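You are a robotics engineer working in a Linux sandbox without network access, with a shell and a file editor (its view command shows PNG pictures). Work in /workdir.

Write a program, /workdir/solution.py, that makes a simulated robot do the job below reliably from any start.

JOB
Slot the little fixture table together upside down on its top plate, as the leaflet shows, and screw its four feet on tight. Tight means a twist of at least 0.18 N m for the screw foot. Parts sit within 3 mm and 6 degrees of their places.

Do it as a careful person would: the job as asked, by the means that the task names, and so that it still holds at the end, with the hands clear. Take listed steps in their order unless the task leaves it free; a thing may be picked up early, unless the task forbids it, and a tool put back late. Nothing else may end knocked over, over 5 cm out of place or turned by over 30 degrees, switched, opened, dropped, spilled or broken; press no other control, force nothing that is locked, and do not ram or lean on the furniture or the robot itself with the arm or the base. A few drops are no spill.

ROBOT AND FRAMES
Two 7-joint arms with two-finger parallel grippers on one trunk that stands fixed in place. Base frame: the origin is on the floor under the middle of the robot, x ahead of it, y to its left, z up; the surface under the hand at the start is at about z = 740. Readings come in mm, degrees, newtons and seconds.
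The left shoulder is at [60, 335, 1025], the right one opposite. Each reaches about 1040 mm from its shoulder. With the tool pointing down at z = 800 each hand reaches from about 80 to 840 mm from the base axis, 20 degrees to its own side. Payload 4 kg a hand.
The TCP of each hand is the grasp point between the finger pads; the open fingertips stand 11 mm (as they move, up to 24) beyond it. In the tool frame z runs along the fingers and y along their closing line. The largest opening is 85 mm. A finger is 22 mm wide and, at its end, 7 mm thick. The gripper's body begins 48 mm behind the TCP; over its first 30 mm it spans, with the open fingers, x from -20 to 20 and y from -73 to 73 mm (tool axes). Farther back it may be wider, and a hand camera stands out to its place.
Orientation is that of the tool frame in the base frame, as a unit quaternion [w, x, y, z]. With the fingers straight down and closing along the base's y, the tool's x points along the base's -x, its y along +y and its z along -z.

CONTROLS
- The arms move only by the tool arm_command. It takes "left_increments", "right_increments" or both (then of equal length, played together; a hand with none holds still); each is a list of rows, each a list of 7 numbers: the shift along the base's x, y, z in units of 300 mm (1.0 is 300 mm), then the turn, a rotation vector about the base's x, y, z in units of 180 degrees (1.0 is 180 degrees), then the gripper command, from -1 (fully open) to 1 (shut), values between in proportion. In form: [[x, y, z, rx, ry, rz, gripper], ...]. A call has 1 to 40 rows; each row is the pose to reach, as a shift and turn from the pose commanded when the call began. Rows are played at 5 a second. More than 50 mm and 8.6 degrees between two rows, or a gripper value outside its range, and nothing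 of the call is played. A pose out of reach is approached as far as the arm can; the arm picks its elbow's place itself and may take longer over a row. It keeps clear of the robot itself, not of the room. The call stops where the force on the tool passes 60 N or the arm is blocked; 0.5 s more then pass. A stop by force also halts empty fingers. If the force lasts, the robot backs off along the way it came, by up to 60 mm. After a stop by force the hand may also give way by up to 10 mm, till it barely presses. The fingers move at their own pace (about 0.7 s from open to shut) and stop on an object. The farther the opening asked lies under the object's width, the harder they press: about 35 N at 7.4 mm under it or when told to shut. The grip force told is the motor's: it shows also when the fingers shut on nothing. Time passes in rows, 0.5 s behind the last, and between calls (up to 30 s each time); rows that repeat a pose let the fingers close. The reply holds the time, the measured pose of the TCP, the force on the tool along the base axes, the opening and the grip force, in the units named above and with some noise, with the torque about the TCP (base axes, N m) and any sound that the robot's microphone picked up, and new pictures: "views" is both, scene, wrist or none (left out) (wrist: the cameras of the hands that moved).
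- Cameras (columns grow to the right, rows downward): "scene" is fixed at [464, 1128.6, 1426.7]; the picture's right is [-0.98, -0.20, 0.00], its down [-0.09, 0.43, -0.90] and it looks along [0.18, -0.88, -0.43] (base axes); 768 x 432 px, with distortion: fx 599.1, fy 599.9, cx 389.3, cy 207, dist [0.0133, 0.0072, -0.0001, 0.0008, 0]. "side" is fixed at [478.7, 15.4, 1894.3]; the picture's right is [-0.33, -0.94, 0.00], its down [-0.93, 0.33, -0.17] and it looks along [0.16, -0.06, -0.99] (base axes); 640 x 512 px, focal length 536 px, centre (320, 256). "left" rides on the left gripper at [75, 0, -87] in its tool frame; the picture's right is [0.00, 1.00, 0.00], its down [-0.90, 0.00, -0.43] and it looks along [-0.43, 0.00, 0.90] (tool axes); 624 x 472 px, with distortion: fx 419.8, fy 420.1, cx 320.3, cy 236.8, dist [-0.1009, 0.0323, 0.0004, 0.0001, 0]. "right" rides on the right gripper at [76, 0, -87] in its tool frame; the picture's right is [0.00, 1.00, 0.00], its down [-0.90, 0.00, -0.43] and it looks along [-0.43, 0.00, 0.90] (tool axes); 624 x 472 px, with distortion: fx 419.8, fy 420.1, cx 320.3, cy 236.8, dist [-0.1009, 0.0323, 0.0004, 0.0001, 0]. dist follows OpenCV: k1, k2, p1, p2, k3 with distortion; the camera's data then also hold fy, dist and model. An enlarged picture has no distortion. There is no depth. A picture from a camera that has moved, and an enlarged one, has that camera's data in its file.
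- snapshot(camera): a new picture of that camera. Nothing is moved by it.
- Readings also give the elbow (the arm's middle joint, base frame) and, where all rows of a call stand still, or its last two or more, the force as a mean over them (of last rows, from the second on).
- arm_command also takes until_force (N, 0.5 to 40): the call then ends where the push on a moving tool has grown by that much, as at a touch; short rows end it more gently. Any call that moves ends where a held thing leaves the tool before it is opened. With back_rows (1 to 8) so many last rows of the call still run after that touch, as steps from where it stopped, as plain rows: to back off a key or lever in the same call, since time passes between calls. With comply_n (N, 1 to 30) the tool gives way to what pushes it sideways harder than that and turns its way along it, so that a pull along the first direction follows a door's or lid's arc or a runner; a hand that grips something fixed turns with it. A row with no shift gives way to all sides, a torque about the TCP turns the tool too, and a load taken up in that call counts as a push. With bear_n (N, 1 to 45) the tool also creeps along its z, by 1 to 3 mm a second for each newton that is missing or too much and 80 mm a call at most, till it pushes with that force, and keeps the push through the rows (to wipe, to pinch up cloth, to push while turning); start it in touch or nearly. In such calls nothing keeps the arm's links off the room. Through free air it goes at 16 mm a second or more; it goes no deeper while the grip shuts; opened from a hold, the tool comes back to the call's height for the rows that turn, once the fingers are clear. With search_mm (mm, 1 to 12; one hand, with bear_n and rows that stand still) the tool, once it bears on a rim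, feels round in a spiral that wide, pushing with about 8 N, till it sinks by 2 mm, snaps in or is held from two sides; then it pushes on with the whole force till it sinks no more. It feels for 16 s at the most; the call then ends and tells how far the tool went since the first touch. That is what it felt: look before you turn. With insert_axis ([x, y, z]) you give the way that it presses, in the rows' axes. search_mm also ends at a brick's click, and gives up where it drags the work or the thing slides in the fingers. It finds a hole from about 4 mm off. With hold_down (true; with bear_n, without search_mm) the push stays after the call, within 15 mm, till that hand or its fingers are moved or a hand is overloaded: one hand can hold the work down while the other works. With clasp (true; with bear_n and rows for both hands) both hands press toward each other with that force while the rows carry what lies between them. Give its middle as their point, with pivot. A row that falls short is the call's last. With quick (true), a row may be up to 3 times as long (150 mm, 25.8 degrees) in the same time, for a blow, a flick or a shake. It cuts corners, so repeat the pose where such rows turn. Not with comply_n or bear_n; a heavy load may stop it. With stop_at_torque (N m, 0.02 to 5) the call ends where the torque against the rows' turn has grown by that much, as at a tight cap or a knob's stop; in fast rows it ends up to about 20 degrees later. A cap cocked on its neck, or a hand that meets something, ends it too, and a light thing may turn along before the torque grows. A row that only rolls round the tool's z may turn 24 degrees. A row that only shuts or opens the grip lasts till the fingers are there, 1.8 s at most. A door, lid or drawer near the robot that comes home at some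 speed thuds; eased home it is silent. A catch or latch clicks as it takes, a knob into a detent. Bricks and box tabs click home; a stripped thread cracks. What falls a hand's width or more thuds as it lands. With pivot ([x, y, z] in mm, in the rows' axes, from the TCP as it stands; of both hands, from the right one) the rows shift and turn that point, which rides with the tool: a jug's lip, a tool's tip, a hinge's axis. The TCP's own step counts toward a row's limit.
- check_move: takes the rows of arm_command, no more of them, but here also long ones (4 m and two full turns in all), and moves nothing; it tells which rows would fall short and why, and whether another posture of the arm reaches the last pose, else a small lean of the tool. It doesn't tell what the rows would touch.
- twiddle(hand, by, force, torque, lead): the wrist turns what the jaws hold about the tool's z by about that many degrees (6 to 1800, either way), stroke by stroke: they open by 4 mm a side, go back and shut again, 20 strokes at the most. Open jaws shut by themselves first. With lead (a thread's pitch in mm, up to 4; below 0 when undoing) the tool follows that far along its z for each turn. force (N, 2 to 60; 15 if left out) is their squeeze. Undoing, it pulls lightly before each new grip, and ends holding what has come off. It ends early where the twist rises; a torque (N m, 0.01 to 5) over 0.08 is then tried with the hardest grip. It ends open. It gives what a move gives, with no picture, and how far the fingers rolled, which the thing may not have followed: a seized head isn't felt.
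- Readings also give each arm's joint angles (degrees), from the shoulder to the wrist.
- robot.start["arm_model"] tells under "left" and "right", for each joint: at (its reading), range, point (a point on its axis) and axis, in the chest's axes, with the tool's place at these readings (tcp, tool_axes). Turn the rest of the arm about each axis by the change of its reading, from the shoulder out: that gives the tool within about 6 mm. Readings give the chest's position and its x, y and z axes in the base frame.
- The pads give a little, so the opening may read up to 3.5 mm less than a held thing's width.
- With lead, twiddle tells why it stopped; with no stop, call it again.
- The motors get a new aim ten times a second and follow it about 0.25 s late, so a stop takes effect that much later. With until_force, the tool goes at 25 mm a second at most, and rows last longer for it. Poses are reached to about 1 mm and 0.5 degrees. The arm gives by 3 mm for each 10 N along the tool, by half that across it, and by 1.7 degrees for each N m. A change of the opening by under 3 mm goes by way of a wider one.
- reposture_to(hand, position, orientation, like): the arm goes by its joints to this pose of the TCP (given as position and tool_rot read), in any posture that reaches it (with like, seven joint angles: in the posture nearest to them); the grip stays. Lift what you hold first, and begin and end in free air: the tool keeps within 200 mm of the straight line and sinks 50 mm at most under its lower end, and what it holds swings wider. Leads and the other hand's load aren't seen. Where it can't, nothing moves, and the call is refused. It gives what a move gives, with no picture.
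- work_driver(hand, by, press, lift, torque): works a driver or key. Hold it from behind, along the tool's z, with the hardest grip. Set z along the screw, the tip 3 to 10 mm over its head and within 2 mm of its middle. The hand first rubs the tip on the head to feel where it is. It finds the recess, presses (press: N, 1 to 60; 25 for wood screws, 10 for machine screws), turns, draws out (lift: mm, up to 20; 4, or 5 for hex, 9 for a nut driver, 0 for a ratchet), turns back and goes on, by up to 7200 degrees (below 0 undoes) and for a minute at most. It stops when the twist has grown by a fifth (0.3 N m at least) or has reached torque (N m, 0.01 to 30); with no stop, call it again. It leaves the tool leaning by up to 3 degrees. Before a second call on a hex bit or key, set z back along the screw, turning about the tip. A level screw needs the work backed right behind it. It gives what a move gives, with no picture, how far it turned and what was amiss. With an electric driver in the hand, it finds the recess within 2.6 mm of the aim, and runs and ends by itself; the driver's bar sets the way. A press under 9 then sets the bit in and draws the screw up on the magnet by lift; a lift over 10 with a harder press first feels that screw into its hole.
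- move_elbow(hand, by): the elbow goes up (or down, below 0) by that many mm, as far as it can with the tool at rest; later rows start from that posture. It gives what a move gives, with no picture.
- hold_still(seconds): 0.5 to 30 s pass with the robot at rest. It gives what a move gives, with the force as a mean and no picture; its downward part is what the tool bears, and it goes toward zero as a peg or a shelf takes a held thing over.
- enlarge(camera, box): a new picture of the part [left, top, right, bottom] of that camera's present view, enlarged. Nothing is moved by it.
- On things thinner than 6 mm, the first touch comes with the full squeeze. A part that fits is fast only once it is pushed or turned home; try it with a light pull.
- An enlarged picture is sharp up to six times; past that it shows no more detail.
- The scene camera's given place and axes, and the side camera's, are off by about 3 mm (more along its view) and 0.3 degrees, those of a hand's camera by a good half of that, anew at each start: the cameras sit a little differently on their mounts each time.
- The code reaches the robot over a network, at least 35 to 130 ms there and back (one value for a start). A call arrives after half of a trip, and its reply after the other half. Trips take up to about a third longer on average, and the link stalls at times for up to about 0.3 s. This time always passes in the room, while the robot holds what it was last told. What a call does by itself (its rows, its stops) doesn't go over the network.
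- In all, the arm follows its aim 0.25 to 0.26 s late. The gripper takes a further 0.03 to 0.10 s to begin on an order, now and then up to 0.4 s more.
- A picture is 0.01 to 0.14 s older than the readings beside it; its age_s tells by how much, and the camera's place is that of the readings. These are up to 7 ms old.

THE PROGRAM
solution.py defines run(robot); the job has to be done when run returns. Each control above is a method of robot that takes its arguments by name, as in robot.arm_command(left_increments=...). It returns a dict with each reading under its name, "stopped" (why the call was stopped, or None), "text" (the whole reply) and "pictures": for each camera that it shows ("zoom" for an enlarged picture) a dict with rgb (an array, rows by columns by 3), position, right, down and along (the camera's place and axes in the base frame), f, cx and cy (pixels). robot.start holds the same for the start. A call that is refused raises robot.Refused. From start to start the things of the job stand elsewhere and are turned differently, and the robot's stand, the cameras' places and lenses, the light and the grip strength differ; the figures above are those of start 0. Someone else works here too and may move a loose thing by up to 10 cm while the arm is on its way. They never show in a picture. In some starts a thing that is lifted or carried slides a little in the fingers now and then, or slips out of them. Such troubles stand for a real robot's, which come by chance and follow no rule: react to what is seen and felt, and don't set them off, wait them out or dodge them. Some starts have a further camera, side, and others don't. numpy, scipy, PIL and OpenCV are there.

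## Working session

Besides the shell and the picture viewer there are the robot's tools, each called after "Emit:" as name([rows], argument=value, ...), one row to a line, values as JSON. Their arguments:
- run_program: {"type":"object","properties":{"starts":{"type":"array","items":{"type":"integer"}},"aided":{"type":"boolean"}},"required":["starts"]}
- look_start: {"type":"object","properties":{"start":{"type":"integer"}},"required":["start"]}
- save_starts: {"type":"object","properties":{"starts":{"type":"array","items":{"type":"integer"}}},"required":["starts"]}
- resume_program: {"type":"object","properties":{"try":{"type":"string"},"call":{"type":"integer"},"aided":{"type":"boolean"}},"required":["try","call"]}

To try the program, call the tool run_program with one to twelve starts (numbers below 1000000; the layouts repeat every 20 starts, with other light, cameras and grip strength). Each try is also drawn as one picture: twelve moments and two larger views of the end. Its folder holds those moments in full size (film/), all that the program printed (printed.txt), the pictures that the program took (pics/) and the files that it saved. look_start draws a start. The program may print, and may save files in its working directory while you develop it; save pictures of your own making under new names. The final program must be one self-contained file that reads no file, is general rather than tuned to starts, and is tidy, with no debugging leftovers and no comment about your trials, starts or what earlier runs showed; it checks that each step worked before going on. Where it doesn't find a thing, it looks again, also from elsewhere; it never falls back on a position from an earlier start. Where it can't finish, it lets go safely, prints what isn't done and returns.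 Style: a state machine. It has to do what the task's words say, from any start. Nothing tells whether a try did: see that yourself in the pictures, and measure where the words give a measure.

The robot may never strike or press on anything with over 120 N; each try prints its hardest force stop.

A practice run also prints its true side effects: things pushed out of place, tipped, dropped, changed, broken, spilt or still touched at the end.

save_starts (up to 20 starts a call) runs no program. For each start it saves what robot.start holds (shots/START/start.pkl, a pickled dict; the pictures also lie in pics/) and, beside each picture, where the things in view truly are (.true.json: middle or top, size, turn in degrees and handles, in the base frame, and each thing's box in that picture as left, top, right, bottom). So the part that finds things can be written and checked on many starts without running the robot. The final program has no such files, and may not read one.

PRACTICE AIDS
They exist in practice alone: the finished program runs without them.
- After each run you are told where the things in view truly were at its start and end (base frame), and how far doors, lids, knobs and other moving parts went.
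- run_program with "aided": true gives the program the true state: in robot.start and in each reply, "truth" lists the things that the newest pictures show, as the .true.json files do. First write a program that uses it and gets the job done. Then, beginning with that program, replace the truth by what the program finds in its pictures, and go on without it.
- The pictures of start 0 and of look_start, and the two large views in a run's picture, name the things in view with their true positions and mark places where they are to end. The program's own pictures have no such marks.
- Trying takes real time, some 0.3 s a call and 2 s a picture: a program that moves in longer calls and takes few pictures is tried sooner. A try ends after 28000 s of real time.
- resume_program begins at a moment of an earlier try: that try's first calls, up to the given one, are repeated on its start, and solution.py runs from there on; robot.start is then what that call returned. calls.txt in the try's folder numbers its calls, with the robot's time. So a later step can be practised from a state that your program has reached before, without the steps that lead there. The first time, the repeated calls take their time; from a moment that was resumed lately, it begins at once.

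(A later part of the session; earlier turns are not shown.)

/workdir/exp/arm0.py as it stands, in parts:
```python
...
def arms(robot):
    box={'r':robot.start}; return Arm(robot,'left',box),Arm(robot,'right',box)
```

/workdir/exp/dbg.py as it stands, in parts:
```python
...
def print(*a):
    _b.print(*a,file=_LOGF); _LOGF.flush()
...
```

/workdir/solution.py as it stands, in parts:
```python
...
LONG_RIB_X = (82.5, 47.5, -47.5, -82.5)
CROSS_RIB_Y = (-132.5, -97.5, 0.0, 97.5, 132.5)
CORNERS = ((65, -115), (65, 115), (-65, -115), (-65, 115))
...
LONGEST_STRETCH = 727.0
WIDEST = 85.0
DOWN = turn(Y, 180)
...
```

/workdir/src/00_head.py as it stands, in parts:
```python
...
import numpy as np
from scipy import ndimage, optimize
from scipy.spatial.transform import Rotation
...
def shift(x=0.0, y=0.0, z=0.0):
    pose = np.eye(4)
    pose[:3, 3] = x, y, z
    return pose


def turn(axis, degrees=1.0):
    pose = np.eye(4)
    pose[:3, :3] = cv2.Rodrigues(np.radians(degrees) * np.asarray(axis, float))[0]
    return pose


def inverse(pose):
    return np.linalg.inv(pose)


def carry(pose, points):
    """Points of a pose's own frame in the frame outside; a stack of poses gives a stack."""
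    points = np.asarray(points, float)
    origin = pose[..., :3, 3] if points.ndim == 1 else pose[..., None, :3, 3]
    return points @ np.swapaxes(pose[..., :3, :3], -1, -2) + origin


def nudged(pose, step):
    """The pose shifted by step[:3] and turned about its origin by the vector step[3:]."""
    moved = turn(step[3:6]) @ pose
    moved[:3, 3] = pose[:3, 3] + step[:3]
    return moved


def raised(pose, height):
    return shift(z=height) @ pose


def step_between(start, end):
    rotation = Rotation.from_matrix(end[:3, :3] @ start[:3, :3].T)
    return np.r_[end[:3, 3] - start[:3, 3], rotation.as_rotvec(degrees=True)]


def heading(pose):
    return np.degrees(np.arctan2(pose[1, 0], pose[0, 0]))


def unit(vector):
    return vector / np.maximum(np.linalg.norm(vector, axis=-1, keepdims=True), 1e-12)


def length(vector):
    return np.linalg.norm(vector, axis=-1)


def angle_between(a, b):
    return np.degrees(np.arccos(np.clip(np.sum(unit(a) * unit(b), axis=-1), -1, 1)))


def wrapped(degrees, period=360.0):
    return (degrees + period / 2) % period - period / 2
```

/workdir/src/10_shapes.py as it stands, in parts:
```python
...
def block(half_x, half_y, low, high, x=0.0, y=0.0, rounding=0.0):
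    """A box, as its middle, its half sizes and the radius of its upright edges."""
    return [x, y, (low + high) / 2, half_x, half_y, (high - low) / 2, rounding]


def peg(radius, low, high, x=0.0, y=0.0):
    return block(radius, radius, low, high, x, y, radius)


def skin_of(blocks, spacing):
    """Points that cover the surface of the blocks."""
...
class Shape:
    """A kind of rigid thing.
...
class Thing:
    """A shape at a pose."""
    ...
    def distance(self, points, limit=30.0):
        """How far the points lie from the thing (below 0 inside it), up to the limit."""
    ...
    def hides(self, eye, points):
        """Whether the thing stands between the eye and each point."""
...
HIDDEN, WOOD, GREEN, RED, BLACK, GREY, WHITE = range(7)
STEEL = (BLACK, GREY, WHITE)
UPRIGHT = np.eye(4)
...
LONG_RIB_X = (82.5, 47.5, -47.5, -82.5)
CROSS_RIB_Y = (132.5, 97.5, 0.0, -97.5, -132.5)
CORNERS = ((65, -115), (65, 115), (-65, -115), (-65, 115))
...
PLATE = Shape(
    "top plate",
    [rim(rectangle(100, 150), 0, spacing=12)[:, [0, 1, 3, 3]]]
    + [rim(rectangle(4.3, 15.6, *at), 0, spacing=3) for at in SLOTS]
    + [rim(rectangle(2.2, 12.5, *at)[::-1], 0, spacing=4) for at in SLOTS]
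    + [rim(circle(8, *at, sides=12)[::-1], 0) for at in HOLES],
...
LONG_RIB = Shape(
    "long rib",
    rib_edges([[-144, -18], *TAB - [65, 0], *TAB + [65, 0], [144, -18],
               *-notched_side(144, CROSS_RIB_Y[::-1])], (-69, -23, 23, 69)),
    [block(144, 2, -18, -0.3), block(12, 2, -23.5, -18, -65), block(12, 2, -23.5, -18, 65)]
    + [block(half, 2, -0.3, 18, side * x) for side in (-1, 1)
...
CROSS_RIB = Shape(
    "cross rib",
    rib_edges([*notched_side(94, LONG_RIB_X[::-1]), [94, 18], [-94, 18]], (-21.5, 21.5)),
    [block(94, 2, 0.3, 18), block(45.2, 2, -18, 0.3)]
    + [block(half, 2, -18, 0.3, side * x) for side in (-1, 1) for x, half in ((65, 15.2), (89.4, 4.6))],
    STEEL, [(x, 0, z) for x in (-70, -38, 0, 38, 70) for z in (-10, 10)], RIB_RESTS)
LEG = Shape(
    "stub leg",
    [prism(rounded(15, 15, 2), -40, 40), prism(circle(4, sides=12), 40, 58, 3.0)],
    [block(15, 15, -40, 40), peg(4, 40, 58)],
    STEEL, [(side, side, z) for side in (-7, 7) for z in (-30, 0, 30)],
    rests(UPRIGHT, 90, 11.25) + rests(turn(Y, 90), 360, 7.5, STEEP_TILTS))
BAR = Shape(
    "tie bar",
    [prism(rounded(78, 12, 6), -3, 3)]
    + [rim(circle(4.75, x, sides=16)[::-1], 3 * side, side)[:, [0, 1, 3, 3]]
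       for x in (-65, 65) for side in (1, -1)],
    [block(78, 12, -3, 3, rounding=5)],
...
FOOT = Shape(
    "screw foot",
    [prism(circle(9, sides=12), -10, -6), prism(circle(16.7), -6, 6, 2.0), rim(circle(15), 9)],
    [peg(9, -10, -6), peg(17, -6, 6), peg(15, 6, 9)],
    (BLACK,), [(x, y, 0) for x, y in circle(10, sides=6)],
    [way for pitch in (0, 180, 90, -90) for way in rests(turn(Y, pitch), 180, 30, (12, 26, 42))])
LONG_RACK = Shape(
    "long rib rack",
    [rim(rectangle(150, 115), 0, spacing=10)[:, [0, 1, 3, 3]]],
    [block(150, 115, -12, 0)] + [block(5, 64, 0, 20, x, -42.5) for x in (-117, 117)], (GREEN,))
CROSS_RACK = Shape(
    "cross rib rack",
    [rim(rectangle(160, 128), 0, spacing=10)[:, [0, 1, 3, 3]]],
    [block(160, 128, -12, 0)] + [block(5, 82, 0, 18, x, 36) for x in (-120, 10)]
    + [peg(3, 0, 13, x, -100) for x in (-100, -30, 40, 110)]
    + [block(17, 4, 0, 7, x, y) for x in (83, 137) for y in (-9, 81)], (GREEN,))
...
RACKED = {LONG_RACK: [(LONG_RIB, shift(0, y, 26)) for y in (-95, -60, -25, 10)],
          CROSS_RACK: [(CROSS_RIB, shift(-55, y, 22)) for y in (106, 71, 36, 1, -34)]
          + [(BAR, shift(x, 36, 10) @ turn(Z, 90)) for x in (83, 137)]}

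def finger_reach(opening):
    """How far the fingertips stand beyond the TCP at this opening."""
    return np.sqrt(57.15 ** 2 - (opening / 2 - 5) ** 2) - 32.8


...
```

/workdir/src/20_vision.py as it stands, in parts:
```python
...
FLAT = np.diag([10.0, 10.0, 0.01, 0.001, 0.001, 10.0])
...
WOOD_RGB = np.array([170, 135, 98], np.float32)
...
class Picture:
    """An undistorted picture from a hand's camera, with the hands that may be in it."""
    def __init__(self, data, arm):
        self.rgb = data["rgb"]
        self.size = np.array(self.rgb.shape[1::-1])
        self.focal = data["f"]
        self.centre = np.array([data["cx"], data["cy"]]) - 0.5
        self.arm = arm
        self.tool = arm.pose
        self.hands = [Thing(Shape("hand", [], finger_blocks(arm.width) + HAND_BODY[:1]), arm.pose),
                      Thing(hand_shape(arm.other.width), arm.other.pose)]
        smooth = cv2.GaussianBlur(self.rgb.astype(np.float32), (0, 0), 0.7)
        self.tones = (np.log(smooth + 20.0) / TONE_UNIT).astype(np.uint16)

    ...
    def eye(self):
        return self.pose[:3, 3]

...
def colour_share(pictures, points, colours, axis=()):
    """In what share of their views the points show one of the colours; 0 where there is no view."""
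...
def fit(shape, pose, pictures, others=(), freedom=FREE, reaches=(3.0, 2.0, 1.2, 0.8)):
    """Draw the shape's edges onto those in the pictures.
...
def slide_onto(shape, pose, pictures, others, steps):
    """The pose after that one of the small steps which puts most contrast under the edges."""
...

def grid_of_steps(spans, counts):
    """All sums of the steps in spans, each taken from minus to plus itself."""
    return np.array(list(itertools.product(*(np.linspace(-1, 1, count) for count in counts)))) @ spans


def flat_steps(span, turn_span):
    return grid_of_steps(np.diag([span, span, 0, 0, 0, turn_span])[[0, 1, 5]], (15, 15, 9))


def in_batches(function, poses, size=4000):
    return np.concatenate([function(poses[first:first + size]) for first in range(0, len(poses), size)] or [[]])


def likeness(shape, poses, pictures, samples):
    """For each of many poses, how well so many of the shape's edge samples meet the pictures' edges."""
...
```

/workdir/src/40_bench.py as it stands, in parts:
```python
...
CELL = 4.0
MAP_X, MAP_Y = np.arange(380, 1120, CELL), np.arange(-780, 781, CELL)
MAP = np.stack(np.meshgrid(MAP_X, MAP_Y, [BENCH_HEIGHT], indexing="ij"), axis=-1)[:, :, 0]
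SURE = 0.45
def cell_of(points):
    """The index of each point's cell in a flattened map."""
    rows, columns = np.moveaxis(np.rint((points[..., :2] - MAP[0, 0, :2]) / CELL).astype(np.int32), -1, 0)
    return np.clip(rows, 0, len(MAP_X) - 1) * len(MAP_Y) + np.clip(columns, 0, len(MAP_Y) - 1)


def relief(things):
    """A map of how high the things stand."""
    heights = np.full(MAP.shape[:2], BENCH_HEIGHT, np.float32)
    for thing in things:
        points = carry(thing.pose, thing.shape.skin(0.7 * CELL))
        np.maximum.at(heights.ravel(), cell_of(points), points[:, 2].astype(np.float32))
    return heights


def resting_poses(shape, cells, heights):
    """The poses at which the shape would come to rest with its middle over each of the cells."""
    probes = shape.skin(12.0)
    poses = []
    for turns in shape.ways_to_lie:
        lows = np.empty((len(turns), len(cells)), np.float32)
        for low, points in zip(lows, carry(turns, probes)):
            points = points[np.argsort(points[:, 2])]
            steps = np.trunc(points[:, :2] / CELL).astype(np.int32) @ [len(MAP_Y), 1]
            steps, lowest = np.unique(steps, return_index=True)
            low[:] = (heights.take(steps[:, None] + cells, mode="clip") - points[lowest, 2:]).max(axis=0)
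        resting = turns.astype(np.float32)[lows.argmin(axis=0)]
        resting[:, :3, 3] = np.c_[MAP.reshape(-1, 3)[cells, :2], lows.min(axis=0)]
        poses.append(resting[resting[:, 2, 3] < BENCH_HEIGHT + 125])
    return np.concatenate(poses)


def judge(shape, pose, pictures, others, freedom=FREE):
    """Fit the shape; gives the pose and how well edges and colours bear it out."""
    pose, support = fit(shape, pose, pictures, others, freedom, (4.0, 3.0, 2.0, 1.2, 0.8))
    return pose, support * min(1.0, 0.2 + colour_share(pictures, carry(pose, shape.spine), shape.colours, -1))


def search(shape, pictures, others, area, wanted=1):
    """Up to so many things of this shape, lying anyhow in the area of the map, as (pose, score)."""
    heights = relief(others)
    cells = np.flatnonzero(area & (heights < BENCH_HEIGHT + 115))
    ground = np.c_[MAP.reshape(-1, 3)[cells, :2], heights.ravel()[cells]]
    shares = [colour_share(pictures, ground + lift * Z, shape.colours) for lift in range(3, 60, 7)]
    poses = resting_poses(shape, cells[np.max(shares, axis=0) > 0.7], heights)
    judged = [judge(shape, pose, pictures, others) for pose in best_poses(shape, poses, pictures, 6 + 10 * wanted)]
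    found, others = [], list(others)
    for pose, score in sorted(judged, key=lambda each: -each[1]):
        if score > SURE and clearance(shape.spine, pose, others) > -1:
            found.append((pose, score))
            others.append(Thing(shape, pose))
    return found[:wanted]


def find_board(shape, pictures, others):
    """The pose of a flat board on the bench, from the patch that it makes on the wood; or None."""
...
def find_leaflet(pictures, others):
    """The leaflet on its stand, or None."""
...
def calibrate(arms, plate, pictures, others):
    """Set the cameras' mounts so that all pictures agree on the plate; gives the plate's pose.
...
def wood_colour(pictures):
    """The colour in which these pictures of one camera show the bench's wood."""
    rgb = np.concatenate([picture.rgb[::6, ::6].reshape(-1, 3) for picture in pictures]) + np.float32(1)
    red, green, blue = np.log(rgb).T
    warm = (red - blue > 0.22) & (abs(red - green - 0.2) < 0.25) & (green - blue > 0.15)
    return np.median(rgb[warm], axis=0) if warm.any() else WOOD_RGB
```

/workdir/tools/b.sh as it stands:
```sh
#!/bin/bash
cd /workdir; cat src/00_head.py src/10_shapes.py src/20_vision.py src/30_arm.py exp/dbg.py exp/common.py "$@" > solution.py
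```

```bash
cd /workdir && df -h . | tail -1 && du -sh runs && python3 - <<'E'
s=open('src/10_shapes.py').read()
i=s.index('def finger_reach')
s=s[:i].rstrip()+'''

Seat = namedtuple("Seat", "shape pose")
SEATS = ([Seat(LONG_RIB, shift(x, 0, 18) @ turn(Z, 90)) for x in LONG_RIB_X]
         + [Seat(CROSS_RIB, shift(0, y, 18)) for y in CROSS_RIB_Y]
         + [Seat(LEG, shift(x, y, 40)) for x, y in CORNERS]
         + [Seat(BAR, shift(0, y, 83)) for y in (-115, 115)]
         + [Seat(FOOT, shift(x, y, 96)) for x, y in CORNERS])


@lru_cache(maxsize=4)
def table_shape(filled):
    """The plate together with the parts in these seats."""
    edges, blocks = [PLATE.edges], [PLATE.blocks]
    for shape, pose in (SEATS[number] for number in filled):
        edges.append(shape.edges @ pose[:3, :3].T + np.outer([1, 0, 0, 0], pose[:3, 3]))
        boxes = shape.blocks
        blocks.append(np.c_[carry(pose, boxes[:, :3]), boxes[:, 3:6] @ np.abs(pose[:3, :3].T), boxes[:, 6]])
    return Shape("table", edges, np.concatenate(blocks), STEEL)
'''
s=s.replace("CROSS_RIB_Y = (132.5, 97.5, 0.0, -97.5, -132.5)","CROSS_RIB_Y = (-132.5, -97.5, 0.0, 97.5, 132.5)").replace("CROSS_RIB_Y[::-1]","CROSS_RIB_Y")
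open('src/10_shapes.py','w').write(s)
E
cat > src/15_hand.py <<'E'


# ---------------------------------------------------------------- the hand and its grasps

DOWN = turn(Y, 180)
WIDEST = 85.0
HALF_PAD = 11.0
HAND_BODY = [block(20, 70, -92, -48), peg(44, -340, -92), block(22, 20, -125, -78, 80),
             block(22, 46, -175, -122, 60), block(12, 20, -125, -78, -44)]

Grasp = namedtuple("Grasp", "pose width opening cost square thin")
Handling = namedtuple("Handling", "grasps period entry lean rests")


def finger_reach(opening):
    """How far the fingertips stand beyond the TCP at this opening."""
    return np.sqrt(57.15 ** 2 - (opening / 2 - 5) ** 2) - 32.8


def finger_blocks(opening):
    """Tips, fingers, knuckles and the links behind them, in pairs."""
    tip, inner = finger_reach(opening), opening / 2
    return [block(half, (outer - start) / 2, tip - high, tip - low, 0, side * (inner + (outer + start) / 2))
            for half, start, outer, low, high in ((HALF_PAD, 0, 7.5, 0, 6), (HALF_PAD, 0, 14, 6, 39),
                                                  (18, 1, 33, 39, 62), (19, 10, max(64 - inner, 33), 56, 72))
            for side in (-1, 1)]


def hand_shape(opening):
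    return Shape("hand", [], finger_blocks(opening) + HAND_BODY)


def halo(blocks, margin):
    """Points at a margin round the blocks, so close that nothing thin gets between them."""
    return skin_of(np.add(blocks, [0, 0, 0, margin, margin, margin, margin]), 2 * margin + 3)


@lru_cache(maxsize=64)
def hand_skin(*openings):
    """Points round the hand at each of these openings."""
    fingers = np.array([finger_blocks(opening) for opening in set(openings)])
    return np.concatenate([halo(fingers[:, first:last].reshape(-1, 7), margin)
                           for first, last, margin in ((0, 2, 1.2), (2, 4, 2.0), (4, 8, 5.0))]
                          + [halo(HAND_BODY, 10.0)])


def clearance(skin, poses, obstacles, limit=30.0):
    """For each of a stack of poses, the least distance between the skin and the obstacles."""
    def least(batch):
        points = carry(batch, skin)
        low, high = points.min(axis=(0, 1)) - limit, points.max(axis=(0, 1)) + limit
        gaps = np.full(len(batch), float(limit))
        for thing, corners in zip(obstacles, bounds):
            if np.all((corners.min(axis=0) < high) & (corners.max(axis=0) > low)):
                gaps = np.minimum(gaps, thing.distance(points, limit).min(axis=-1))
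        return gaps

    bounds = [carry(thing.pose, thing.shape.corners()) for thing in obstacles]
    return in_batches(least, np.reshape(poses, (-1, 4, 4)), 4)


def both_ways(angles):
    return sorted({*angles, *np.negative(angles)})


def pinches(frames, width, depth, tilts, skews=(0,), cost=0.0):
    """Grasps from above each frame that shut along its y, the pads reaching so deep under its origin.

    A tilt leans the hand about the closing line and a skew across it.  A grasp with no depth is
    for a thin thing: the fingertips feel for the ground beside it.
    """
    grasps = []
    for frame, tilt, skew, roll in itertools.product(frames, both_ways(tilts), both_ways(skews), (0, 180)):
        corner = HALF_PAD * np.sign(tilt)
        pose = (frame @ turn(X, skew) @ shift(corner * max(0, 1 - abs(tilt) / 45), 0, -depth) @ turn(Y, tilt)
                @ shift(-corner, 0, finger_reach(width)) @ DOWN @ turn(Z, roll))
        awkwardness = cost + abs(frame[0, 3]) / 10 + (tilt / 22) ** 2 + abs(skew) / 4
        grasps.append(Grasp(pose, width, width + (18 if depth else 9), awkwardness, abs(skew) < 5, not depth))
    return grasps


def along_length(offsets, rolls):
    return [shift(x) @ turn(X, roll) for x in both_ways(offsets) for roll in rolls]


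RIB_GRASPS = (pinches(along_length((0, 22), (0, 180)), 4, 4, (0, 10, 20, 30, 38))
              + pinches(along_length((0, 22), (90, -90)), 36, 0, (0, 12), (0, 8)))
BAR_GRASPS = (pinches(along_length((0, 22), (0,)), 24, 0, (0, 8, 16, 24), (0, 4, 8, 12, 16, 20))
              + pinches(along_length((22,), (90, -90)), 6, 4, (0, 15, 30)))
LEG_SIDES = [turn(Z, yaw) @ shift(z=10) @ turn(Y, 90) for yaw in range(0, 360, 90)]
LEG_GRASPS = (pinches([shift(z=20) @ turn(Z, yaw) for yaw in (0, 90)], 30, 12, (0, 10, 20, 30, 40, 50))
              + pinches(LEG_SIDES, 30, 11, (0, 20, 35, 45, 55))
              + pinches(LEG_SIDES, 30, 3, (0, 25, 45), (0, 10, 20), cost=2.0))
FOOT_FACES = [turn(Z, yaw) @ turn(Y, pitch) for yaw in range(0, 180, 15) for pitch in (0, 180)]
FOOT_GRASPS = (pinches(FOOT_FACES, 34, 6.5, (0, 12, 24, 36, 48, 58))
               + pinches(FOOT_FACES, 34, 1.5, (0, 24), cost=2.0)
               + pinches([turn(Z, yaw) @ turn(Y, 90) for yaw in range(0, 360, 30)], 34, 8, (0,), cost=2.0))

# For each part: its grasps, the turn after which it looks the same, how deep it goes into its
# seat, how far the hand may lean there, and the ways in which it may be set down on the bench.
HANDLING = {
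    LONG_RIB: Handling(RIB_GRASPS, 180, 5.5, 40, along_length((0,), (0, 90, -90))),
    CROSS_RIB: Handling(RIB_GRASPS, 180, 36.0, 40, along_length((0,), (0, 90, -90))),
    LEG: Handling(LEG_GRASPS, 90, 36.0, 32, [UPRIGHT] + [turn(Y, 90) @ turn(Z, yaw) for yaw in range(0, 360, 90)]),
    BAR: Handling(BAR_GRASPS, 180, 18.0, 26, [UPRIGHT]),
    FOOT: Handling(FOOT_GRASPS, 15, 12.0, 2, [UPRIGHT, turn(Y, 180)]),
}
E
python3 - <<'E'
import re
s=open('/workdir/src/20_vision.py').read()
f='''def in_batches(function, poses, size=4000):
    return np.concatenate([function(poses[first:first + size]) for first in range(0, len(poses), size)] or [[]])


'''
s=s.replace(f,'')
s=s.replace('''        self.hands = [Thing(Shape("hand", [], finger_blocks(arm.width) + HAND_BODY[:1]), arm.pose),
                      Thing(hand_shape(arm.other.width), arm.other.pose)]
''','''        self.hands = [Thing(Shape("hand", [], finger_blocks(arm.width) + HAND_BODY[:1]), arm.pose), arm.other.hand]
''')
open('/workdir/src/20_vision.py','w').write('\n'+s)
h=open('/workdir/src/00_head.py').read().rstrip()+'\n\n\n'+f.rstrip()+'\n\n'
h=h.replace('from scipy import ndimage, optimize','from scipy import ndimage')
open('/workdir/src/00_head.py','w').write(h)
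E
cat > src/30_arm.py <<'E'


# ---------------------------------------------------------------- the arms

UPPER_ARM, FOREARM, WRIST_TO_TCP = 420.8, 314.4, 309.5
LONGEST_STRETCH = 727.0
ROW_UNITS = np.array([300.0, 300.0, 300.0, 180.0, 180.0, 180.0])
CAMERA_SQUINT = turn(Y, 19)


class Setback(Exception):
    """A step went otherwise than meant; the job looks round and takes it up again."""


class Rig:
    """The robot with its newest readings."""

    def __init__(self, robot):
        self.robot = robot
        self.readings = robot.start
        self.arms = (Arm(self, "left"), Arm(self, "right"))

    def call(self, control, **arguments):
        """Run a control that gives readings; tells why it was stopped, or None."""
        try:
            self.readings = getattr(self.robot, control)(**arguments)
        except self.robot.Refused as refusal:
            raise Setback(f"{control} was refused: {refusal}") from None
        return self.readings["stopped"]

    def play(self, routes, **options):
        """Play each arm's poses as rows; tells why the arms stopped, or None."""
        for first in range(0, max(map(len, routes.values())), 40):
            parts = {arm: poses[first:first + 40] for arm, poses in routes.items()}
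            stopped = self.call("arm_command", **options,
                                **{f"{arm.name}_increments": arm.rows(part) for arm, part in parts.items()})
            for arm, part in parts.items():
                arm.follow_aim(part[-1], stopped)
            for arm in self.arms:
                arm.check_load()
            if stopped and not options:
                raise Setback(f"a free move was stopped: {stopped}")
            if stopped:
                return stopped
        return None


class Arm:
    """One arm: its readings, its load, its reach, its moves and its camera."""

    def __init__(self, rig, name):
        self.rig = rig
        self.name = name
        self.side = 1 if name == "left" else -1
        self.shoulder = np.add(rig.readings["chest position"], rig.readings["arm_model"][name]["point"][1])
        self.rest = shift(400, 500 * self.side, 1000) @ turn(Z, 180) @ DOWN
        self.opening = WIDEST
        self.aim = self.pose
        self.held = self.grasp = None
        lens = rig.robot.snapshot(camera=name)["pictures"][name]
        camera = shift(*lens["position"])
        camera[:3, :3] = Rotation.from_matrix(np.c_[lens["right"], lens["down"], lens["along"]]).as_matrix()
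        self.lens = lens
        self.mount = inverse(self.pose) @ camera
        self.wood = WOOD_RGB

    def reading(self, what):
        return np.array(self.rig.readings[f"{self.name}_{what}"], float)

    @property
    def other(self):
        return self.rig.arms[self.side > 0]

    @property
    def pose(self):
        pose = shift(*self.reading("position"))
        pose[:3, :3] = Rotation.from_quat(np.roll(self.reading("tool_rot"), -1)).as_matrix()
        return pose

    @property
    def width(self):
        return float(self.reading("grip_width"))

    @property
    def roll(self):
        """The last joint's angle, counted so that it grows as the tool turns about its z."""
        return self.side * self.reading("joint angles")[6]

    @property
    def hand(self):
        return Thing(hand_shape(self.width), self.pose)

    @property
    def load(self):
        """The held part in the base frame; held has it in the tool's frame."""
        return self.held and Thing(self.held.shape, self.pose @ self.held.pose)

    def check_load(self):
        if self.held and self.width < self.grasp.width / 2:
            name, self.held = self.held.shape.name, None
            raise Setback(f"the {name} slipped out of the {self.name} hand")

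    def skin(self):
        """Points round the hand and its load, in the tool's frame."""
        if self.held:
            return np.r_[hand_skin(self.grasp.width), carry(self.held.pose, self.held.shape.skin())]
        return hand_skin(round(self.opening))

    def posture(self, poses):
        """About how the arm stands at these poses: shoulder to wrist, the wrist's bend and its roll."""
        span = poses[..., :3, 3] - WRIST_TO_TCP * poses[..., :3, 2] - self.shoulder
        stretch = np.clip(length(span), 200, UPPER_ARM + FOREARM - 1)[..., None]
        ahead = (UPPER_ARM ** 2 - FOREARM ** 2 + stretch ** 2) / (2 * stretch)
        out = unit(np.cross(Z, span))
        elbow_way = 0.92 * np.cross(unit(span), out) + 0.39 * self.side * out
        forearm = (stretch - ahead) * unit(span) - np.sqrt(UPPER_ARM ** 2 - ahead ** 2) * elbow_way
        x, y, z = np.moveaxis(np.einsum("...i,...ij->...j", forearm, poses[..., :3, :3]), -1, 0)
        return length(span), np.degrees(np.arctan2(np.hypot(x, y), z)), -np.degrees(np.arctan2(y, x))

    def strain(self, poses):
        """How awkward each pose is for the arm; infinite where it is out of reach."""
        stretch, bend, roll = self.posture(poses)
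        excesses = ((stretch - 705) / 20, (440 - stretch) / 60, (48 - bend) / 8, (bend - 100) / 8,
                    abs(roll) / 200, (abs(roll) - 95) / 20)
        reached = (stretch > 320) & (stretch < LONGEST_STRETCH) & (bend > 24) & (bend < 110) & (abs(roll) < 140)
        return np.where(reached, np.maximum(excesses, 0).sum(axis=0), np.inf)

    def within_reach(self, pose):
        """The pose, leaned about the TCP by as much as the arm needs to get there."""
        axis = unit(np.cross(pose[:3, 2], pose[:3, 3] - self.shoulder))
        for lean in range(60):
            leaned = nudged(pose, np.r_[0, 0, 0, lean * axis])
            stretch, bend, _ = self.posture(leaned)
            if stretch < LONGEST_STRETCH + 4 and bend < 114:
                break
        return leaned

    def route(self, stations, pace=45.0):
        """Rows' poses from the aim through the stations, rolling the way round that the wrist allows."""
        start, roll, poses = self.aim, self.roll, []
        for end in stations:
            swing = unit(np.cross(start[:3, 2], end[:3, 2])) * angle_between(start[:3, 2], end[:3, 2])
            twist = heading(inverse(turn(swing) @ start) @ end)
            if abs(twist) > 20:
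                wanted = self.posture(end)[2] - roll
                twist = wanted + wrapped(twist - wanted)
            step = np.r_[end[:3, 3] - start[:3, 3], swing]
            count = int(max(length(step[:3]) / pace, np.hypot(length(swing), twist) / min(7.5, pace))) + 1
            poses += [nudged(start, step * k / count) @ turn(Z, twist * k / count) for k in range(1, count + 1)]
            start, roll = end, self.posture(end)[2]
        return poses

    def rows(self, poses):
        grip = float(np.clip(1 - 2 * self.opening / WIDEST, -1, 1))
        return [[*(step_between(self.aim, pose) / ROW_UNITS).tolist(), grip] for pose in poses]

    def follow_aim(self, end, stopped):
        """Keep track of the commanded pose, from which the next rows count."""
        text = self.rig.readings["text"]
        if stopped and "row's line" in text:
            step, got = step_between(self.aim, end), step_between(self.aim, self.pose)
            self.aim = nudged(self.aim, step * (got @ step) / max(step @ step, 1e-9))
        elif stopped or "out of reach" in text:
            self.aim = self.pose
        else:
            self.aim = end

    def play(self, poses, **options):
        return self.rig.play({self: list(poses)}, **options)

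    def move(self, *stations, pace=45.0, **options):
        poses = self.route(stations, pace)
        return self.play(poses + poses[-1:], **options)

    def trim(self, share=1.0):
        """In free air, count what the hand hangs beside its aim as part of the aim."""
        self.aim = nudged(self.aim, share * step_between(self.aim, self.pose))

    def grip(self, opening):
        self.opening = opening
        self.play([self.aim] * 2)

    def lift(self, height):
        self.move(self.within_reach(raised(self.aim, height)), pace=12)

    def let_go(self):
        """Open the hand and draw it back along its fingers."""
        self.held = None
        self.grip(self.grasp.opening)
        self.move(self.within_reach(self.aim @ BACKED_OFF), pace=15)
        self.trim()

    def sighting(self, target, distance, turns):
        """The tool's poses at which its camera looks at the target from the z of each turn."""
        poses = turns @ turn(Z, 180) @ DOWN @ CAMERA_SQUINT
        poses[..., :3, 3] = target + distance * turns[..., :3, 2] - poses[..., :3, :3] @ self.mount[:3, 3]
        return poses

    def picture(self, subject=None):
        """A picture from the hand's camera: all of its view, or enlarged round the subject's points."""
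        size = np.array(self.lens["rgb"].shape[1::-1])
        middle, half = size / 2, size / 2
        if subject is not None:
            local = carry(inverse(self.pose @ self.mount), subject)
            pixels = local[:, :2] / np.maximum(local[:, 2:], 1) * self.lens["f"] + [self.lens["cx"], self.lens["cy"]]
            pixels = np.clip(pixels, 0, size)
            half = half * np.clip(np.max(np.ptp(pixels, axis=0) / size), 0.18, 1.0)
            middle = np.clip((pixels.min(axis=0) + pixels.max(axis=0)) / 2, half, size - half)
        box = np.rint(np.r_[middle - half, middle + half]).astype(int).tolist()
        return Picture(self.rig.robot.enlarge(camera=self.name, box=box)["pictures"]["zoom"], self)
E
sed -i 's/^WIDEST = 85.0$/BACKED_OFF = shift(z=-58)\nWIDEST = 85.0/' src/15_hand.py
grep -B1 -A1 "picture" runs/019_start20/log.txt | grep "^\[" | head -12
```

```text
/dev/vda        252G  1.9G   80G   3% /
353M	runs
[537.96  60.86  16.22] [-24.8  16.   11.1  86.6 -16.2  61.9  40.8]
[488.8   59.15 -21.92] [ 0.5  7.1  2.6 97.9 -1.2 55.   2.4]
[542.47  68.5  -55.91] [ 28.   16.4  -6.5  86.3  14.7  61.4 -39.2]
[473.95  45.62 -92.79] [ 42.2  24.3  13.5 101.8  49.   22.1 -73. ]
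[411.45  21.79 -73.38] [-14.1  17.6 -15.5 113.   37.8   6.1 -34.9]
[468.78  14.81  28.7 ] [-70.2  37.6 -59.1 100.   37.   18.4  -1.7]
[540.25  60.99  16.07] [-51.1  17.8 -24.9  86.   -2.3  59.9  29.1]
[491.24  59.22 -21.78] [-26.8   8.7 -29.5  97.2   6.2  55.1  -4.4]
[544.58  68.53 -55.51] [  8.2  19.3 -34.9  85.8  26.6  64.5 -48.9]
[476.27  45.43 -92.37] [ 27.2  24.5  -7.6 101.1  63.1  29.2 -83.4]
[414.23  21.76 -72.94] [-18.2  18.1 -20.9 113.   50.6   7.5 -47.2]
[471.32  14.92  28.2 ] [-71.9  39.4 -63.1 100.3  45.7  20.4  -9.1]
```

```bash
cd /workdir && python3 - <<'E'
s=open('src/40_bench.py').read()
s='\n'+s.rstrip()+'''


def find_rack(shape, pictures, others):
    """A rack, turned so that its combs lie where the pictures show steel; or None."""
    pose = find_board(shape, pictures, others)
    if pose is None:
        return None
    combs = skin_of(shape.blocks[1:3], 10.0)
    return Thing(shape, max(pose, pose @ turn(Z, 180),
                            key=lambda way: colour_share(pictures, carry(way, combs), STEEL, -1)))


def span_of(things, front, back, aside):
    """The part of the map that the things span together, with these margins."""
    corners = np.concatenate([carry(thing.pose, thing.shape.corners()) for thing in things])[:, :2]
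    low, high = corners.min(axis=0) - [front, aside], corners.max(axis=0) + [back, aside]
    return np.all((MAP[..., :2] > low) & (MAP[..., :2] < high), axis=-1)


def rise(part, goal):
    """By how much the part's highest end stands over its place at the goal."""
    return np.max((carry(part.pose, part.shape.spine) - carry(goal, part.shape.spine))[:, 2])


class Bench:
    """What is known to lie where."""

    def __init__(self):
        self.plate = None
        self.filled = frozenset()
        self.fixtures = []
        self.loose = []
        self.ground = None

    @property
    def table(self):
        return Thing(table_shape(self.filled), self.plate)

    def things(self, without=None):
        table = [] if self.plate is None else [self.table]
        return table + self.fixtures + [part for part in self.loose if part is not without]

    def open_seats(self, shape=None):
        return [number for number, seat in enumerate(SEATS)
                if number not in self.filled and shape in (None, seat.shape)]

    def missing(self, shape):
        return len(self.open_seats(shape)) - sum(part.shape is shape for part in self.loose)

    def follow_table(self, pictures, others=(), guesses=()):
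        """Find the table where it was, or else near one of the guesses; tells whether it is there."""
        shape, others = self.table.shape, [*self.loose, *others]
        fits = [] if self.plate is None else [fit(shape, self.plate, pictures, others, FLAT)]
        if not fits or fits[0][1] < 0.7:
            fits += [fit(shape, slide_onto(shape, guess, pictures, others, flat_steps(9, 4)), pictures, others, FLAT)
                     for guess in (self.plate, *guesses) if guess is not None]
        pose, support = max(fits, key=lambda each: each[1], default=(None, 0.0))
        if support > SURE:
            self.plate = pose
        return support > SURE

    def follow_part(self, part, pictures, span=12.0):
        """Find a loose part near where it should be; tells whether it is there."""
        shape, others = part.shape, self.things(part)
        spin = [1, 1, 1, 1, 1, shape is not FOOT]
        slid = slide_onto(shape, part.pose, pictures, others, flat_steps(span, 500 / max(shape.high[0], 50)) * spin)
        pose, score = max((judge(shape, guess, pictures, others, FLAT * spin) for guess in (part.pose, slid)),
                          key=lambda each: each[1])
        if score > SURE:
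            part.pose = pose
        return score > SURE

    def is_seated(self, number, pictures):
        """Whether the pictures show a part well down in this seat."""
        shape, goal = SEATS[number].shape, self.plate @ SEATS[number].pose
        others = [Thing(table_shape(self.filled - {number}), self.plate), *self.loose]
        pose = slide_onto(shape, goal, pictures, others, np.outer(np.arange(-2, 9, 0.5), np.eye(6)[2]))
        pose, support = fit(shape, pose, pictures, others, in_axes(goal, [0.3, 0.3, 5, 0.3, 5, 0.1]))
        return support > SURE and rise(Thing(shape, pose), goal) < 2.5

    def take_stock(self, pictures):
        """Find the racks, the leaflet and all parts that are not in their seats."""
        guesses, self.loose, self.fixtures = self.loose, [], []
        for shape in (CROSS_RACK, LONG_RACK):
            self.fixtures += filter(None, [find_rack(shape, pictures, self.things())])
        guesses += [Thing(shape, rack.pose @ pose) for rack in self.fixtures for shape, pose in RACKED[rack.shape]]
        boards = self.things()
        leaflets = list(filter(None, [find_leaflet(pictures, boards)]))
        self.fixtures += leaflets
        for part in guesses:
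            if (self.missing(part.shape) and self.follow_part(part, pictures, 5.0)
                    and clearance(part.shape.spine, part.pose, self.loose)[0] > 0):
                self.loose.append(part)
        area = span_of(boards, 70, 200, 220) & (relief(leaflets) == BENCH_HEIGHT)
        for shape in filter(self.missing, HANDLING):
            self.loose += search(shape, pictures, self.things(), area, self.missing(shape))
        covered = (colour_share(pictures, MAP, [WOOD]) > 0.5) | (relief(self.things()) > BENCH_HEIGHT)
        self.ground = span_of(boards, 20, 120, 130) & ndimage.binary_closing(covered, iterations=6)

    def free_rests(self, shape, obstacles):
        """For each way of setting the part down: the poses on even ground with room round them."""
        heights = np.where(self.ground, relief(obstacles), 0)
        low, high = ndimage.minimum_filter(heights, 7), ndimage.maximum_filter(heights, 7)
        cells = cell_of(MAP[::4, ::4][self.ground[::4, ::4]])
        for rest in HANDLING[shape].rests:
            bottom, top = np.percentile(carry(rest, shape.skin())[:, 2], [0, 100])
            around = ndimage.maximum_filter(heights, 2 * int((28 + 0.4 * (top - bottom)) / CELL) + 1)
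            poses = []
            for yaw in range(0, 360, 15):
                way = turn(Z, yaw) @ rest
                under = cells + np.unique(cell_steps(carry(way, shape.skin(12.0))))[:, None]
                floor = low.take(under, mode="clip").min(axis=0)
                free = ((floor > 0) & (high.take(under, mode="clip").max(axis=0) < floor + 1)
                        & (around.take(under, mode="clip").max(axis=0) < floor + 21))
                spots = np.c_[MAP.reshape(-1, 3)[cells[free], :2], floor[free] - bottom]
                poses += [shift(*spot) @ way for spot in spots]
            yield np.reshape(poses, (-1, 4, 4))
'''
s=s.replace('''def relief(things):''','''def cell_steps(offsets):
    """By how much each offset changes the index in a flattened map."""
    return np.trunc(offsets[:, :2] / CELL).astype(np.int32) @ [len(MAP_Y), 1]


def relief(things):''')
s=s.replace('''            steps = np.trunc(points[:, :2] / CELL).astype(np.int32) @ [len(MAP_Y), 1]
            steps, lowest = np.unique(steps, return_index=True)''','''            steps, lowest = np.unique(cell_steps(points), return_index=True)''')
s=s.replace(''', lying anyhow in the area of the map, as (pose, score)."""''',''', lying anyhow in the area of the map."""''')
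s=s.replace('''    found, others = [], list(others)
    for pose, score in sorted(judged, key=lambda each: -each[1]):
        if score > SURE and clearance(shape.spine, pose, others) > -1:
            found.append((pose, score))
            others.append(Thing(shape, pose))
''','''    found = []
    for pose, score in sorted(judged, key=lambda each: -each[1]):
        if score > SURE and clearance(shape.spine, pose, others + found)[0] > -1:
            found.append(Thing(shape, pose))
''')
open('src/40_bench.py','w').write(s)
v=open('src/20_vision.py').read()
v=v.replace('''def grid_of_steps(''','''def in_axes(pose, spans):
    """Six steps of these sizes along and about the pose's own axes."""
    return np.diag(spans) @ np.kron(np.eye(2), pose[:3, :3].T)


def grid_of_steps(''')
open('src/20_vision.py','w').write(v)
h=open('src/15_hand.py').read()
h=h.replace("Handling(FOOT_GRASPS, 15,","Handling(FOOT_GRASPS, 90,")
open('src/15_hand.py','w').write(h)
E
cat > src/50_plan.py <<'E'


# ---------------------------------------------------------------- the way of a part to its seat

STEEPEST_LEAN = 62.0
REGRASP_COST = 8.0
MEETINGS = np.array([shift(x, y, 950) @ turn(vector) for x in (600, 690) for y in (-140, 0, 140)
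                     for vector in Rotation.random(500, random_state=0).as_rotvec(degrees=True)])

# A part is taken by the arm with the grasp.  It then goes to the rest, or to the meeting where
# the other arm takes it with the second grasp, or else to its seat.
Transfer = namedtuple("Transfer", "cost arm grasp rest meeting second", defaults=(None, None, None))


def cheapest(costs, count):
    """The indices of up to so many finite costs, from the lowest on."""
    order = np.argsort(costs, axis=None)[:min(count, np.isfinite(costs).sum())]
    return zip(*np.unravel_index(order, costs.shape))


def has_room(grasp, pose, obstacles):
    """Whether a hand can come, shut, open and go, where it holds a part at this pose."""
    tool = pose @ grasp.pose
    return clearance(hand_skin(grasp.opening, grasp.width), [tool, tool @ BACKED_OFF], obstacles, 1.0).min() > 0


def turns_of(shape, pose):
    return np.array([pose @ turn(Z, yaw) for yaw in range(0, 360, HANDLING[shape].period)])


@lru_cache(maxsize=None)
def grasps_of(shape):
    """The grasps at which the part itself keeps clear of the hand's body."""
    grasps = HANDLING[shape].grasps
    gaps = clearance(halo(HAND_BODY, 10.0), [grasp.pose for grasp in grasps], [Thing(shape, UPRIGHT)])
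    return list(itertools.compress(grasps, gaps > 0))


class Planner:
    """Finds how the arms bring one part to a seat, if need be by way of the bench or the other hand.

    A table of costs has a row for each arm and a column for each grasp.
    """

    def __init__(self, arms, bench, part, goals, keep_out, for_later):
        self.arms, self.bench, self.part, self.goals = arms, bench, part, goals
        self.keep_out, self.for_later = keep_out, for_later
        self.handling = HANDLING[part.shape]
        self.obstacles = bench.things(part)
        self.grasps = grasps_of(part.shape)
        self.poses, _, _, self.costs, self.square, _ = map(np.array, zip(*self.grasps))

    def holding(self, pose, obstacles, lift=25.0, lean=STEEPEST_LEAN, wanted=True):
        """The costs of holding the part at this pose and lifting it from there."""
        tools = pose @ self.poses
        costs = np.array([np.maximum(arm.strain(tools), arm.strain(raised(tools, lift))) for arm in self.arms])
        costs = np.where(wanted & (angle_between(tools[:, :3, 2], -Z) < lean), costs, np.inf)
        for column in np.flatnonzero(np.isfinite(costs).any(axis=0) & bool(obstacles)):
            if not has_room(self.grasps[column], pose, obstacles):
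                costs[:, column] = np.inf
        return costs

    @cached_property
    def picking(self):
        return self.holding(self.part.pose, self.obstacles) + self.costs

    @cached_property
    def seating(self):
        obstacles = [] if self.for_later else self.obstacles
        return np.min([self.holding(pose, obstacles, self.handling.entry + HOVER, self.handling.lean, self.square)
                       for goal in self.goals for pose in turns_of(self.part.shape, goal)], axis=0)

    @cached_property
    def rests(self):
        """Free poses on the bench, and for each the tables of costs of taking and of leaving it there."""
        poses, taking, leaving = [], [], []
        for free in self.bench.free_rests(self.part.shape, self.obstacles + self.keep_out):
            near = np.min([length(free[:, :2, 3] - arm.shoulder[:2]) for arm in self.arms], axis=0) < 760
            free = np.random.default_rng(0).permutation(free[near])[:250 if poses else 1000]
            costs = np.full((len(free), 2, len(self.grasps)), np.inf, np.float32)
            for column, grasp in enumerate(self.grasps if len(free) else []):
                tools = free @ grasp.pose
                floor = carry(free[0], self.part.shape.skin())[:, 2].min()
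                if (angle_between(tools[0, :3, 2], -Z) < STEEPEST_LEAN
                        and carry(tools[0], hand_skin(grasp.opening))[:, 2].min() > floor - 7 * grasp.thin):
                    costs[:, :, column] = np.transpose([arm.strain(raised(tools, HOVER)) for arm in self.arms])
            tall = np.ptp(carry(free, self.part.shape.corners())[..., 2], axis=1) > 32
            poses.append(free)
            taking.append(np.where(self.square, costs + self.costs.astype(np.float32), np.float32(np.inf)))
            leaving.append(np.where(self.square | ~tall[:, None, None], costs, np.float32(np.inf)))
        return [np.concatenate(each) for each in (poses, taking, leaving)]

    @cached_property
    def onward(self):
        """What it costs to get to the seat from each of the rests, and from each hold."""
        _, taking, leaving = self.rests
        from_hold = self.seating.astype(np.float32)
        for _ in range(3):
            from_rest = (taking + from_hold).min(axis=(1, 2)) + REGRASP_COST
            from_hold = np.minimum(from_hold, (leaving + from_rest[:, None, None]).min(axis=0, initial=np.inf))
        return from_rest, from_hold

    def direct(self, entry):
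        costs = entry + self.seating
        for row, column in cheapest(costs, 0 if self.for_later else 1):
            return Transfer(costs[row, column], self.arms[row], self.grasps[column])
        return None

    def by_the_bench(self, entry, dead_end=np.inf):
        """The best transfer to a rest; one with no way on from it costs dead_end."""
        poses, taking, leaving = self.rests
        from_rest, from_hold = self.onward
        detours = length(poses[:, :3, 3] - self.part.middle) + length(poses[:, :3, 3] - self.goals[0][:3, 3])
        arriving = leaving + entry.astype(np.float32)
        costs = arriving.min(axis=(1, 2)) + np.minimum(from_rest, dead_end) + detours / 400
        for number, in cheapest(costs, 300):
            (row, column), = cheapest(arriving[number], 1)
            ways_on = [self.grasps[later] for _, later in cheapest(taking[number] + from_hold, 3)]
            if has_room(self.grasps[column], poses[number], self.obstacles) and (
                    not ways_on or any(has_room(grasp, poses[number], self.obstacles) for grasp in ways_on)):
                return Transfer(costs[number], self.arms[row], self.grasps[column], poses[number])
        return None

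    def by_the_other_hand(self, entry):
        for row, column in cheapest(entry, 60):
            giver, grasp = self.arms[row], self.grasps[column]
            hand = Thing(hand_shape(grasp.opening), grasp.pose)
            apart = angle_between(self.poses[:, :3, 2], grasp.pose[:3, 2])
            costs = np.where(self.square & (apart > 80), self.onward[1][1 - row] + self.costs - apart / 60, np.inf)
            for later, in cheapest(costs, 40):
                second = self.grasps[later]
                if not has_room(second, UPRIGHT, [hand]):
                    continue
                strains = sum(arm.strain(MEETINGS @ (hold.pose @ back)) for back in (UPRIGHT, BACKED_OFF)
                              for arm, hold in ((giver, grasp), (giver.other, second)))
                for number, in cheapest(strains, 20):
                    if all(has_room(hold, raised(MEETINGS[number], -40), self.obstacles) for hold in (grasp, second)):
                        if clearance(self.part.shape.skin(), MEETINGS[number], self.obstacles)[0] > 25:
                            return Transfer(entry[row, column] + costs[later] + 3 * REGRASP_COST, giver, grasp,
                                            None, MEETINGS[number], second)
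        return None

    def transfer(self, entry):
        """The first transfer on the part's way, from holds that cost so much to come by; or None."""
        if np.isinf(entry).all():
            return None
        return (self.direct(entry) or self.by_the_bench(entry) or self.by_the_other_hand(entry)
                or self.by_the_bench(entry, 10 * REGRASP_COST))

    def hold_of(self, arm):
        """The table of costs for the part as this arm holds it."""
        return np.where([[each is arm and grasp is arm.grasp for grasp in self.grasps] for each in self.arms],
                        0.0, np.inf)
E
sed -i 's/^WIDEST = 85.0$/HOVER = 20.0\nWIDEST = 85.0/' src/15_hand.py
cat > src/55_moves.py <<'E'


# ---------------------------------------------------------------- moving and looking over the bench

TRAVEL_LEVELS = (0, 850, 890, 930, 980, 1040, 1100)
SWEEP = ((640, 520, 5), (640, 310, 5), (650, 100, 5), (840, 100, 18), (840, 310, 18), (840, 520, 18))
ROUND = ((110, 0, 330), (35, 35, 230), (-35, 12, 330), (-110, 35, 270))
SIGHTS = np.array([turn(Z, way) @ turn(Y, lean) @ turn(Z, roll - way) for lean in (2, 12, 24, 35, 46)
                   for way in range(0, 360, 30) for roll in range(0, 360, 20)])
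SIDE_SIGHTS = np.array([[turn(Z, way) @ turn(Y, lean) @ turn(Z, roll) for roll in range(0, 360, 20)]
                        for lean in (52, 60, 68) for way in range(0, 360, 12)])
EASY_JOINTS = (-15, 15, -15, 95, 5, 65, 20)


class Mover:
    """Takes the hands round the things on the bench and round each other."""

    def __init__(self, arms, bench):
        self.arms = arms
        self.bench = bench

    def obstacles(self, arm):
        return self.bench.things() + list(filter(None, [arm.other.hand, arm.other.load]))

    @staticmethod
    def clear_way(arm, goal, obstacles):
        """Stations of the lowest way to the goal that keeps off the obstacles, or None."""
        skin = arm.skin()
        ends = clearance(skin, [arm.aim, goal], obstacles)
        for margin, detour, level in itertools.product((22, 8), ([], [arm.rest]), TRAVEL_LEVELS):
            up, over = (arm.within_reach(raised(pose, max(0, level - pose[2, 3]))) for pose in (arm.aim, goal))
            stations = [up, *detour, over, goal]
            poses = np.array([arm.within_reach(pose) for pose in arm.route(stations, 20.0)])
            away = length(poses[:, None, :3, 3] - [arm.aim[:3, 3], goal[:3, 3]])
            wanted = np.minimum((ends - 3 + 0.2 * away).min(axis=1), margin)
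            bends = arm.posture(np.array([arm.aim, *poses]))[1]
            if bends.min() >= min(margin, *bends[[0, -1]] - 3) and np.all(clearance(skin, poses, obstacles) > wanted):
                return stations
        return None

    def travel(self, arm, goal, opening=None):
        """Take the hand and its load to the goal; an idle other hand makes room first."""
        if opening is not None:
            arm.opening = opening
        if not arm.other.held and goal is not arm.rest:
            way = self.clear_way(arm, goal, self.bench.things()) or [goal]
            if clearance(arm.skin(), arm.route(way), [arm.other.hand], 60.0).min() < 40:
                self.park(arm.other)
        for _ in range(2):
            way = self.clear_way(arm, goal, self.obstacles(arm))
            if way is None:
                raise Setback(f"the {arm.name} hand has no clear way")
            arm.move(*map(arm.within_reach, arm.route(way, 30.0 if arm.held else 44.0)), goal)
            miss = step_between(goal, arm.pose)
            if length(miss[:3]) < 8 and length(miss[3:]) < 4 and arm.reading("joint angles")[5] > 0:
                return
            self.unwind(arm)
        raise Setback(f"the {arm.name} hand does not get where it should")

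    def unwind(self, arm):
        """Bring an arm that has run into its joints' ends back to an easy posture, high over the bench."""
        high = raised(arm.rest, 40)
        arm.lift(max(0, high[2, 3] - arm.aim[2, 3]))
        arm.rig.call("reposture_to", hand=arm.name, position=high[:3, 3].tolist(), like=list(EASY_JOINTS),
                     orientation=np.roll(Rotation.from_matrix(high[:3, :3]).as_quat(), 1).tolist())
        arm.aim = arm.pose

    def park(self, arm):
        if length(step_between(arm.aim, arm.rest)) > 10:
            self.travel(arm, arm.rest)

    def go_to_best(self, arm, poses, costs, obstacles):
        """Take an open hand to the cheapest of the poses that has room; tells whether there was one."""
        costs = costs + arm.strain(poses)
        for index in cheapest(costs, 300):
            if clearance(hand_skin(WIDEST), poses[index], obstacles)[0] > 25:
                self.travel(arm, poses[index], WIDEST)
                return True
        return False

    def sweep(self, offset):
        """Pictures of the whole bench from above."""
        pictures = []
        for arm in self.arms:
            for x, y, lean in SWEEP:
                target = np.add([x, y * arm.side, BENCH_HEIGHT], offset)
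                self.travel(arm, arm.within_reach(arm.sighting(target, 440, turn(Y, -lean))), WIDEST)
                pictures.append(arm.picture())
        return pictures

    def look(self, arm, target, views=ROUND):
        """Pictures of the target, from views given as (the wrist's roll, lean, distance)."""
        pictures = []
        for roll, lean, distance in views:
            poses = arm.sighting(target, distance, SIGHTS)
            costs = abs(arm.posture(poses)[2] - roll) / 10 + abs(angle_between(SIGHTS[:, :3, 2], Z) - lean) / 5
            if self.go_to_best(arm, poses, costs, self.bench.things()):
                pictures.append(arm.picture())
        return pictures

    def nearer_arm(self, point):
        return min(self.arms, key=lambda arm: length(point - arm.shoulder))

    def watch(self, worker, part, keep_out=()):
        """Bring the other hand's camera to where it sees, from the side, the part at the worker's hand."""
        watcher, ways = worker.other, SIDE_SIGHTS[:, 0, :3, 2]
        poses = watcher.sighting(part.middle, 280, SIDE_SIGHTS)
        edges, screens = carry(part.pose, part.shape.edges[::7, 0]), [worker.hand, *self.bench.things()]
        hidden = [np.any([thing.hides(part.middle + 280 * way, edges) for thing in screens], axis=0).mean()
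                  if way[1] * watcher.side > 0.2 else np.inf for way in ways]
        costs = 10 * np.array(hidden) - 8 * np.minimum(abs(ways @ worker.pose[:3, 1]), 0.65)
        costs = costs[:, None] + length(poses[..., :3, 3] - watcher.aim[:3, 3]) / 300
        if not self.go_to_best(watcher, poses, costs, self.obstacles(watcher) + list(keep_out)):
            raise Setback(f"the {part.shape.name} cannot be seen from the side")
E
cat > src/60_job.py <<'E'


# ---------------------------------------------------------------- the job

MOST_SETBACKS, MOST_ERRANDS, MOST_ATTEMPTS, MOST_STROKES = 25, 120, 5, 18
PITCH = 1.25
STROKE = 210.0
TIGHT = 0.28
TURNING_HAND = Shape("turning hand", [], [peg(106, -175, -78), peg(75, -92, -15)])


def hook(arm, plate):
    """The pose at which the arm's fingertips stand on the bench behind the plate's far edge."""
    for lean in range(18, 46, 2):
        pose = (plate @ shift(106, 115 * arm.side, -6) @ turn(Z, 180) @ turn(Y, lean) @ DOWN
                @ shift(HALF_PAD, 0, -finger_reach(30)))
        if np.isfinite(arm.strain(raised(pose, HOVER))):
            break
    return pose


def pull_needed(arms, plate):
    """How far the plate has to come nearer for a hand to stand upright over each of its corners."""
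    tools = np.array([plate @ shift(x, y, 140) @ DOWN for x, y in CORNERS])
    far_rib = plate @ shift(LONG_RIB_X[0], 0, 70)
    for pull in range(0, 160, 2):
        near = shift(*(-pull * plate[:3, 0]))
        corners = np.min([arm.posture(near @ tools)[0] for arm in arms], axis=0)
        leaning = [arm.posture(near @ far_rib @ turn(X, -30 * arm.side) @ DOWN)[0] for arm in arms]
        if max(*corners, *leaning) < LONGEST_STRETCH - 18:
            break
    return pull


def stroke(start, axis, degrees):
    """Rows that turn the tool from the start down a thread round the upright through the axis point."""
    return [shift(*axis) @ shift(z=-PITCH * angle / 360) @ turn(Z, -angle) @ shift(*-axis) @ start
            for angle in np.linspace(0, degrees, int(abs(degrees) / 22) + 2)]


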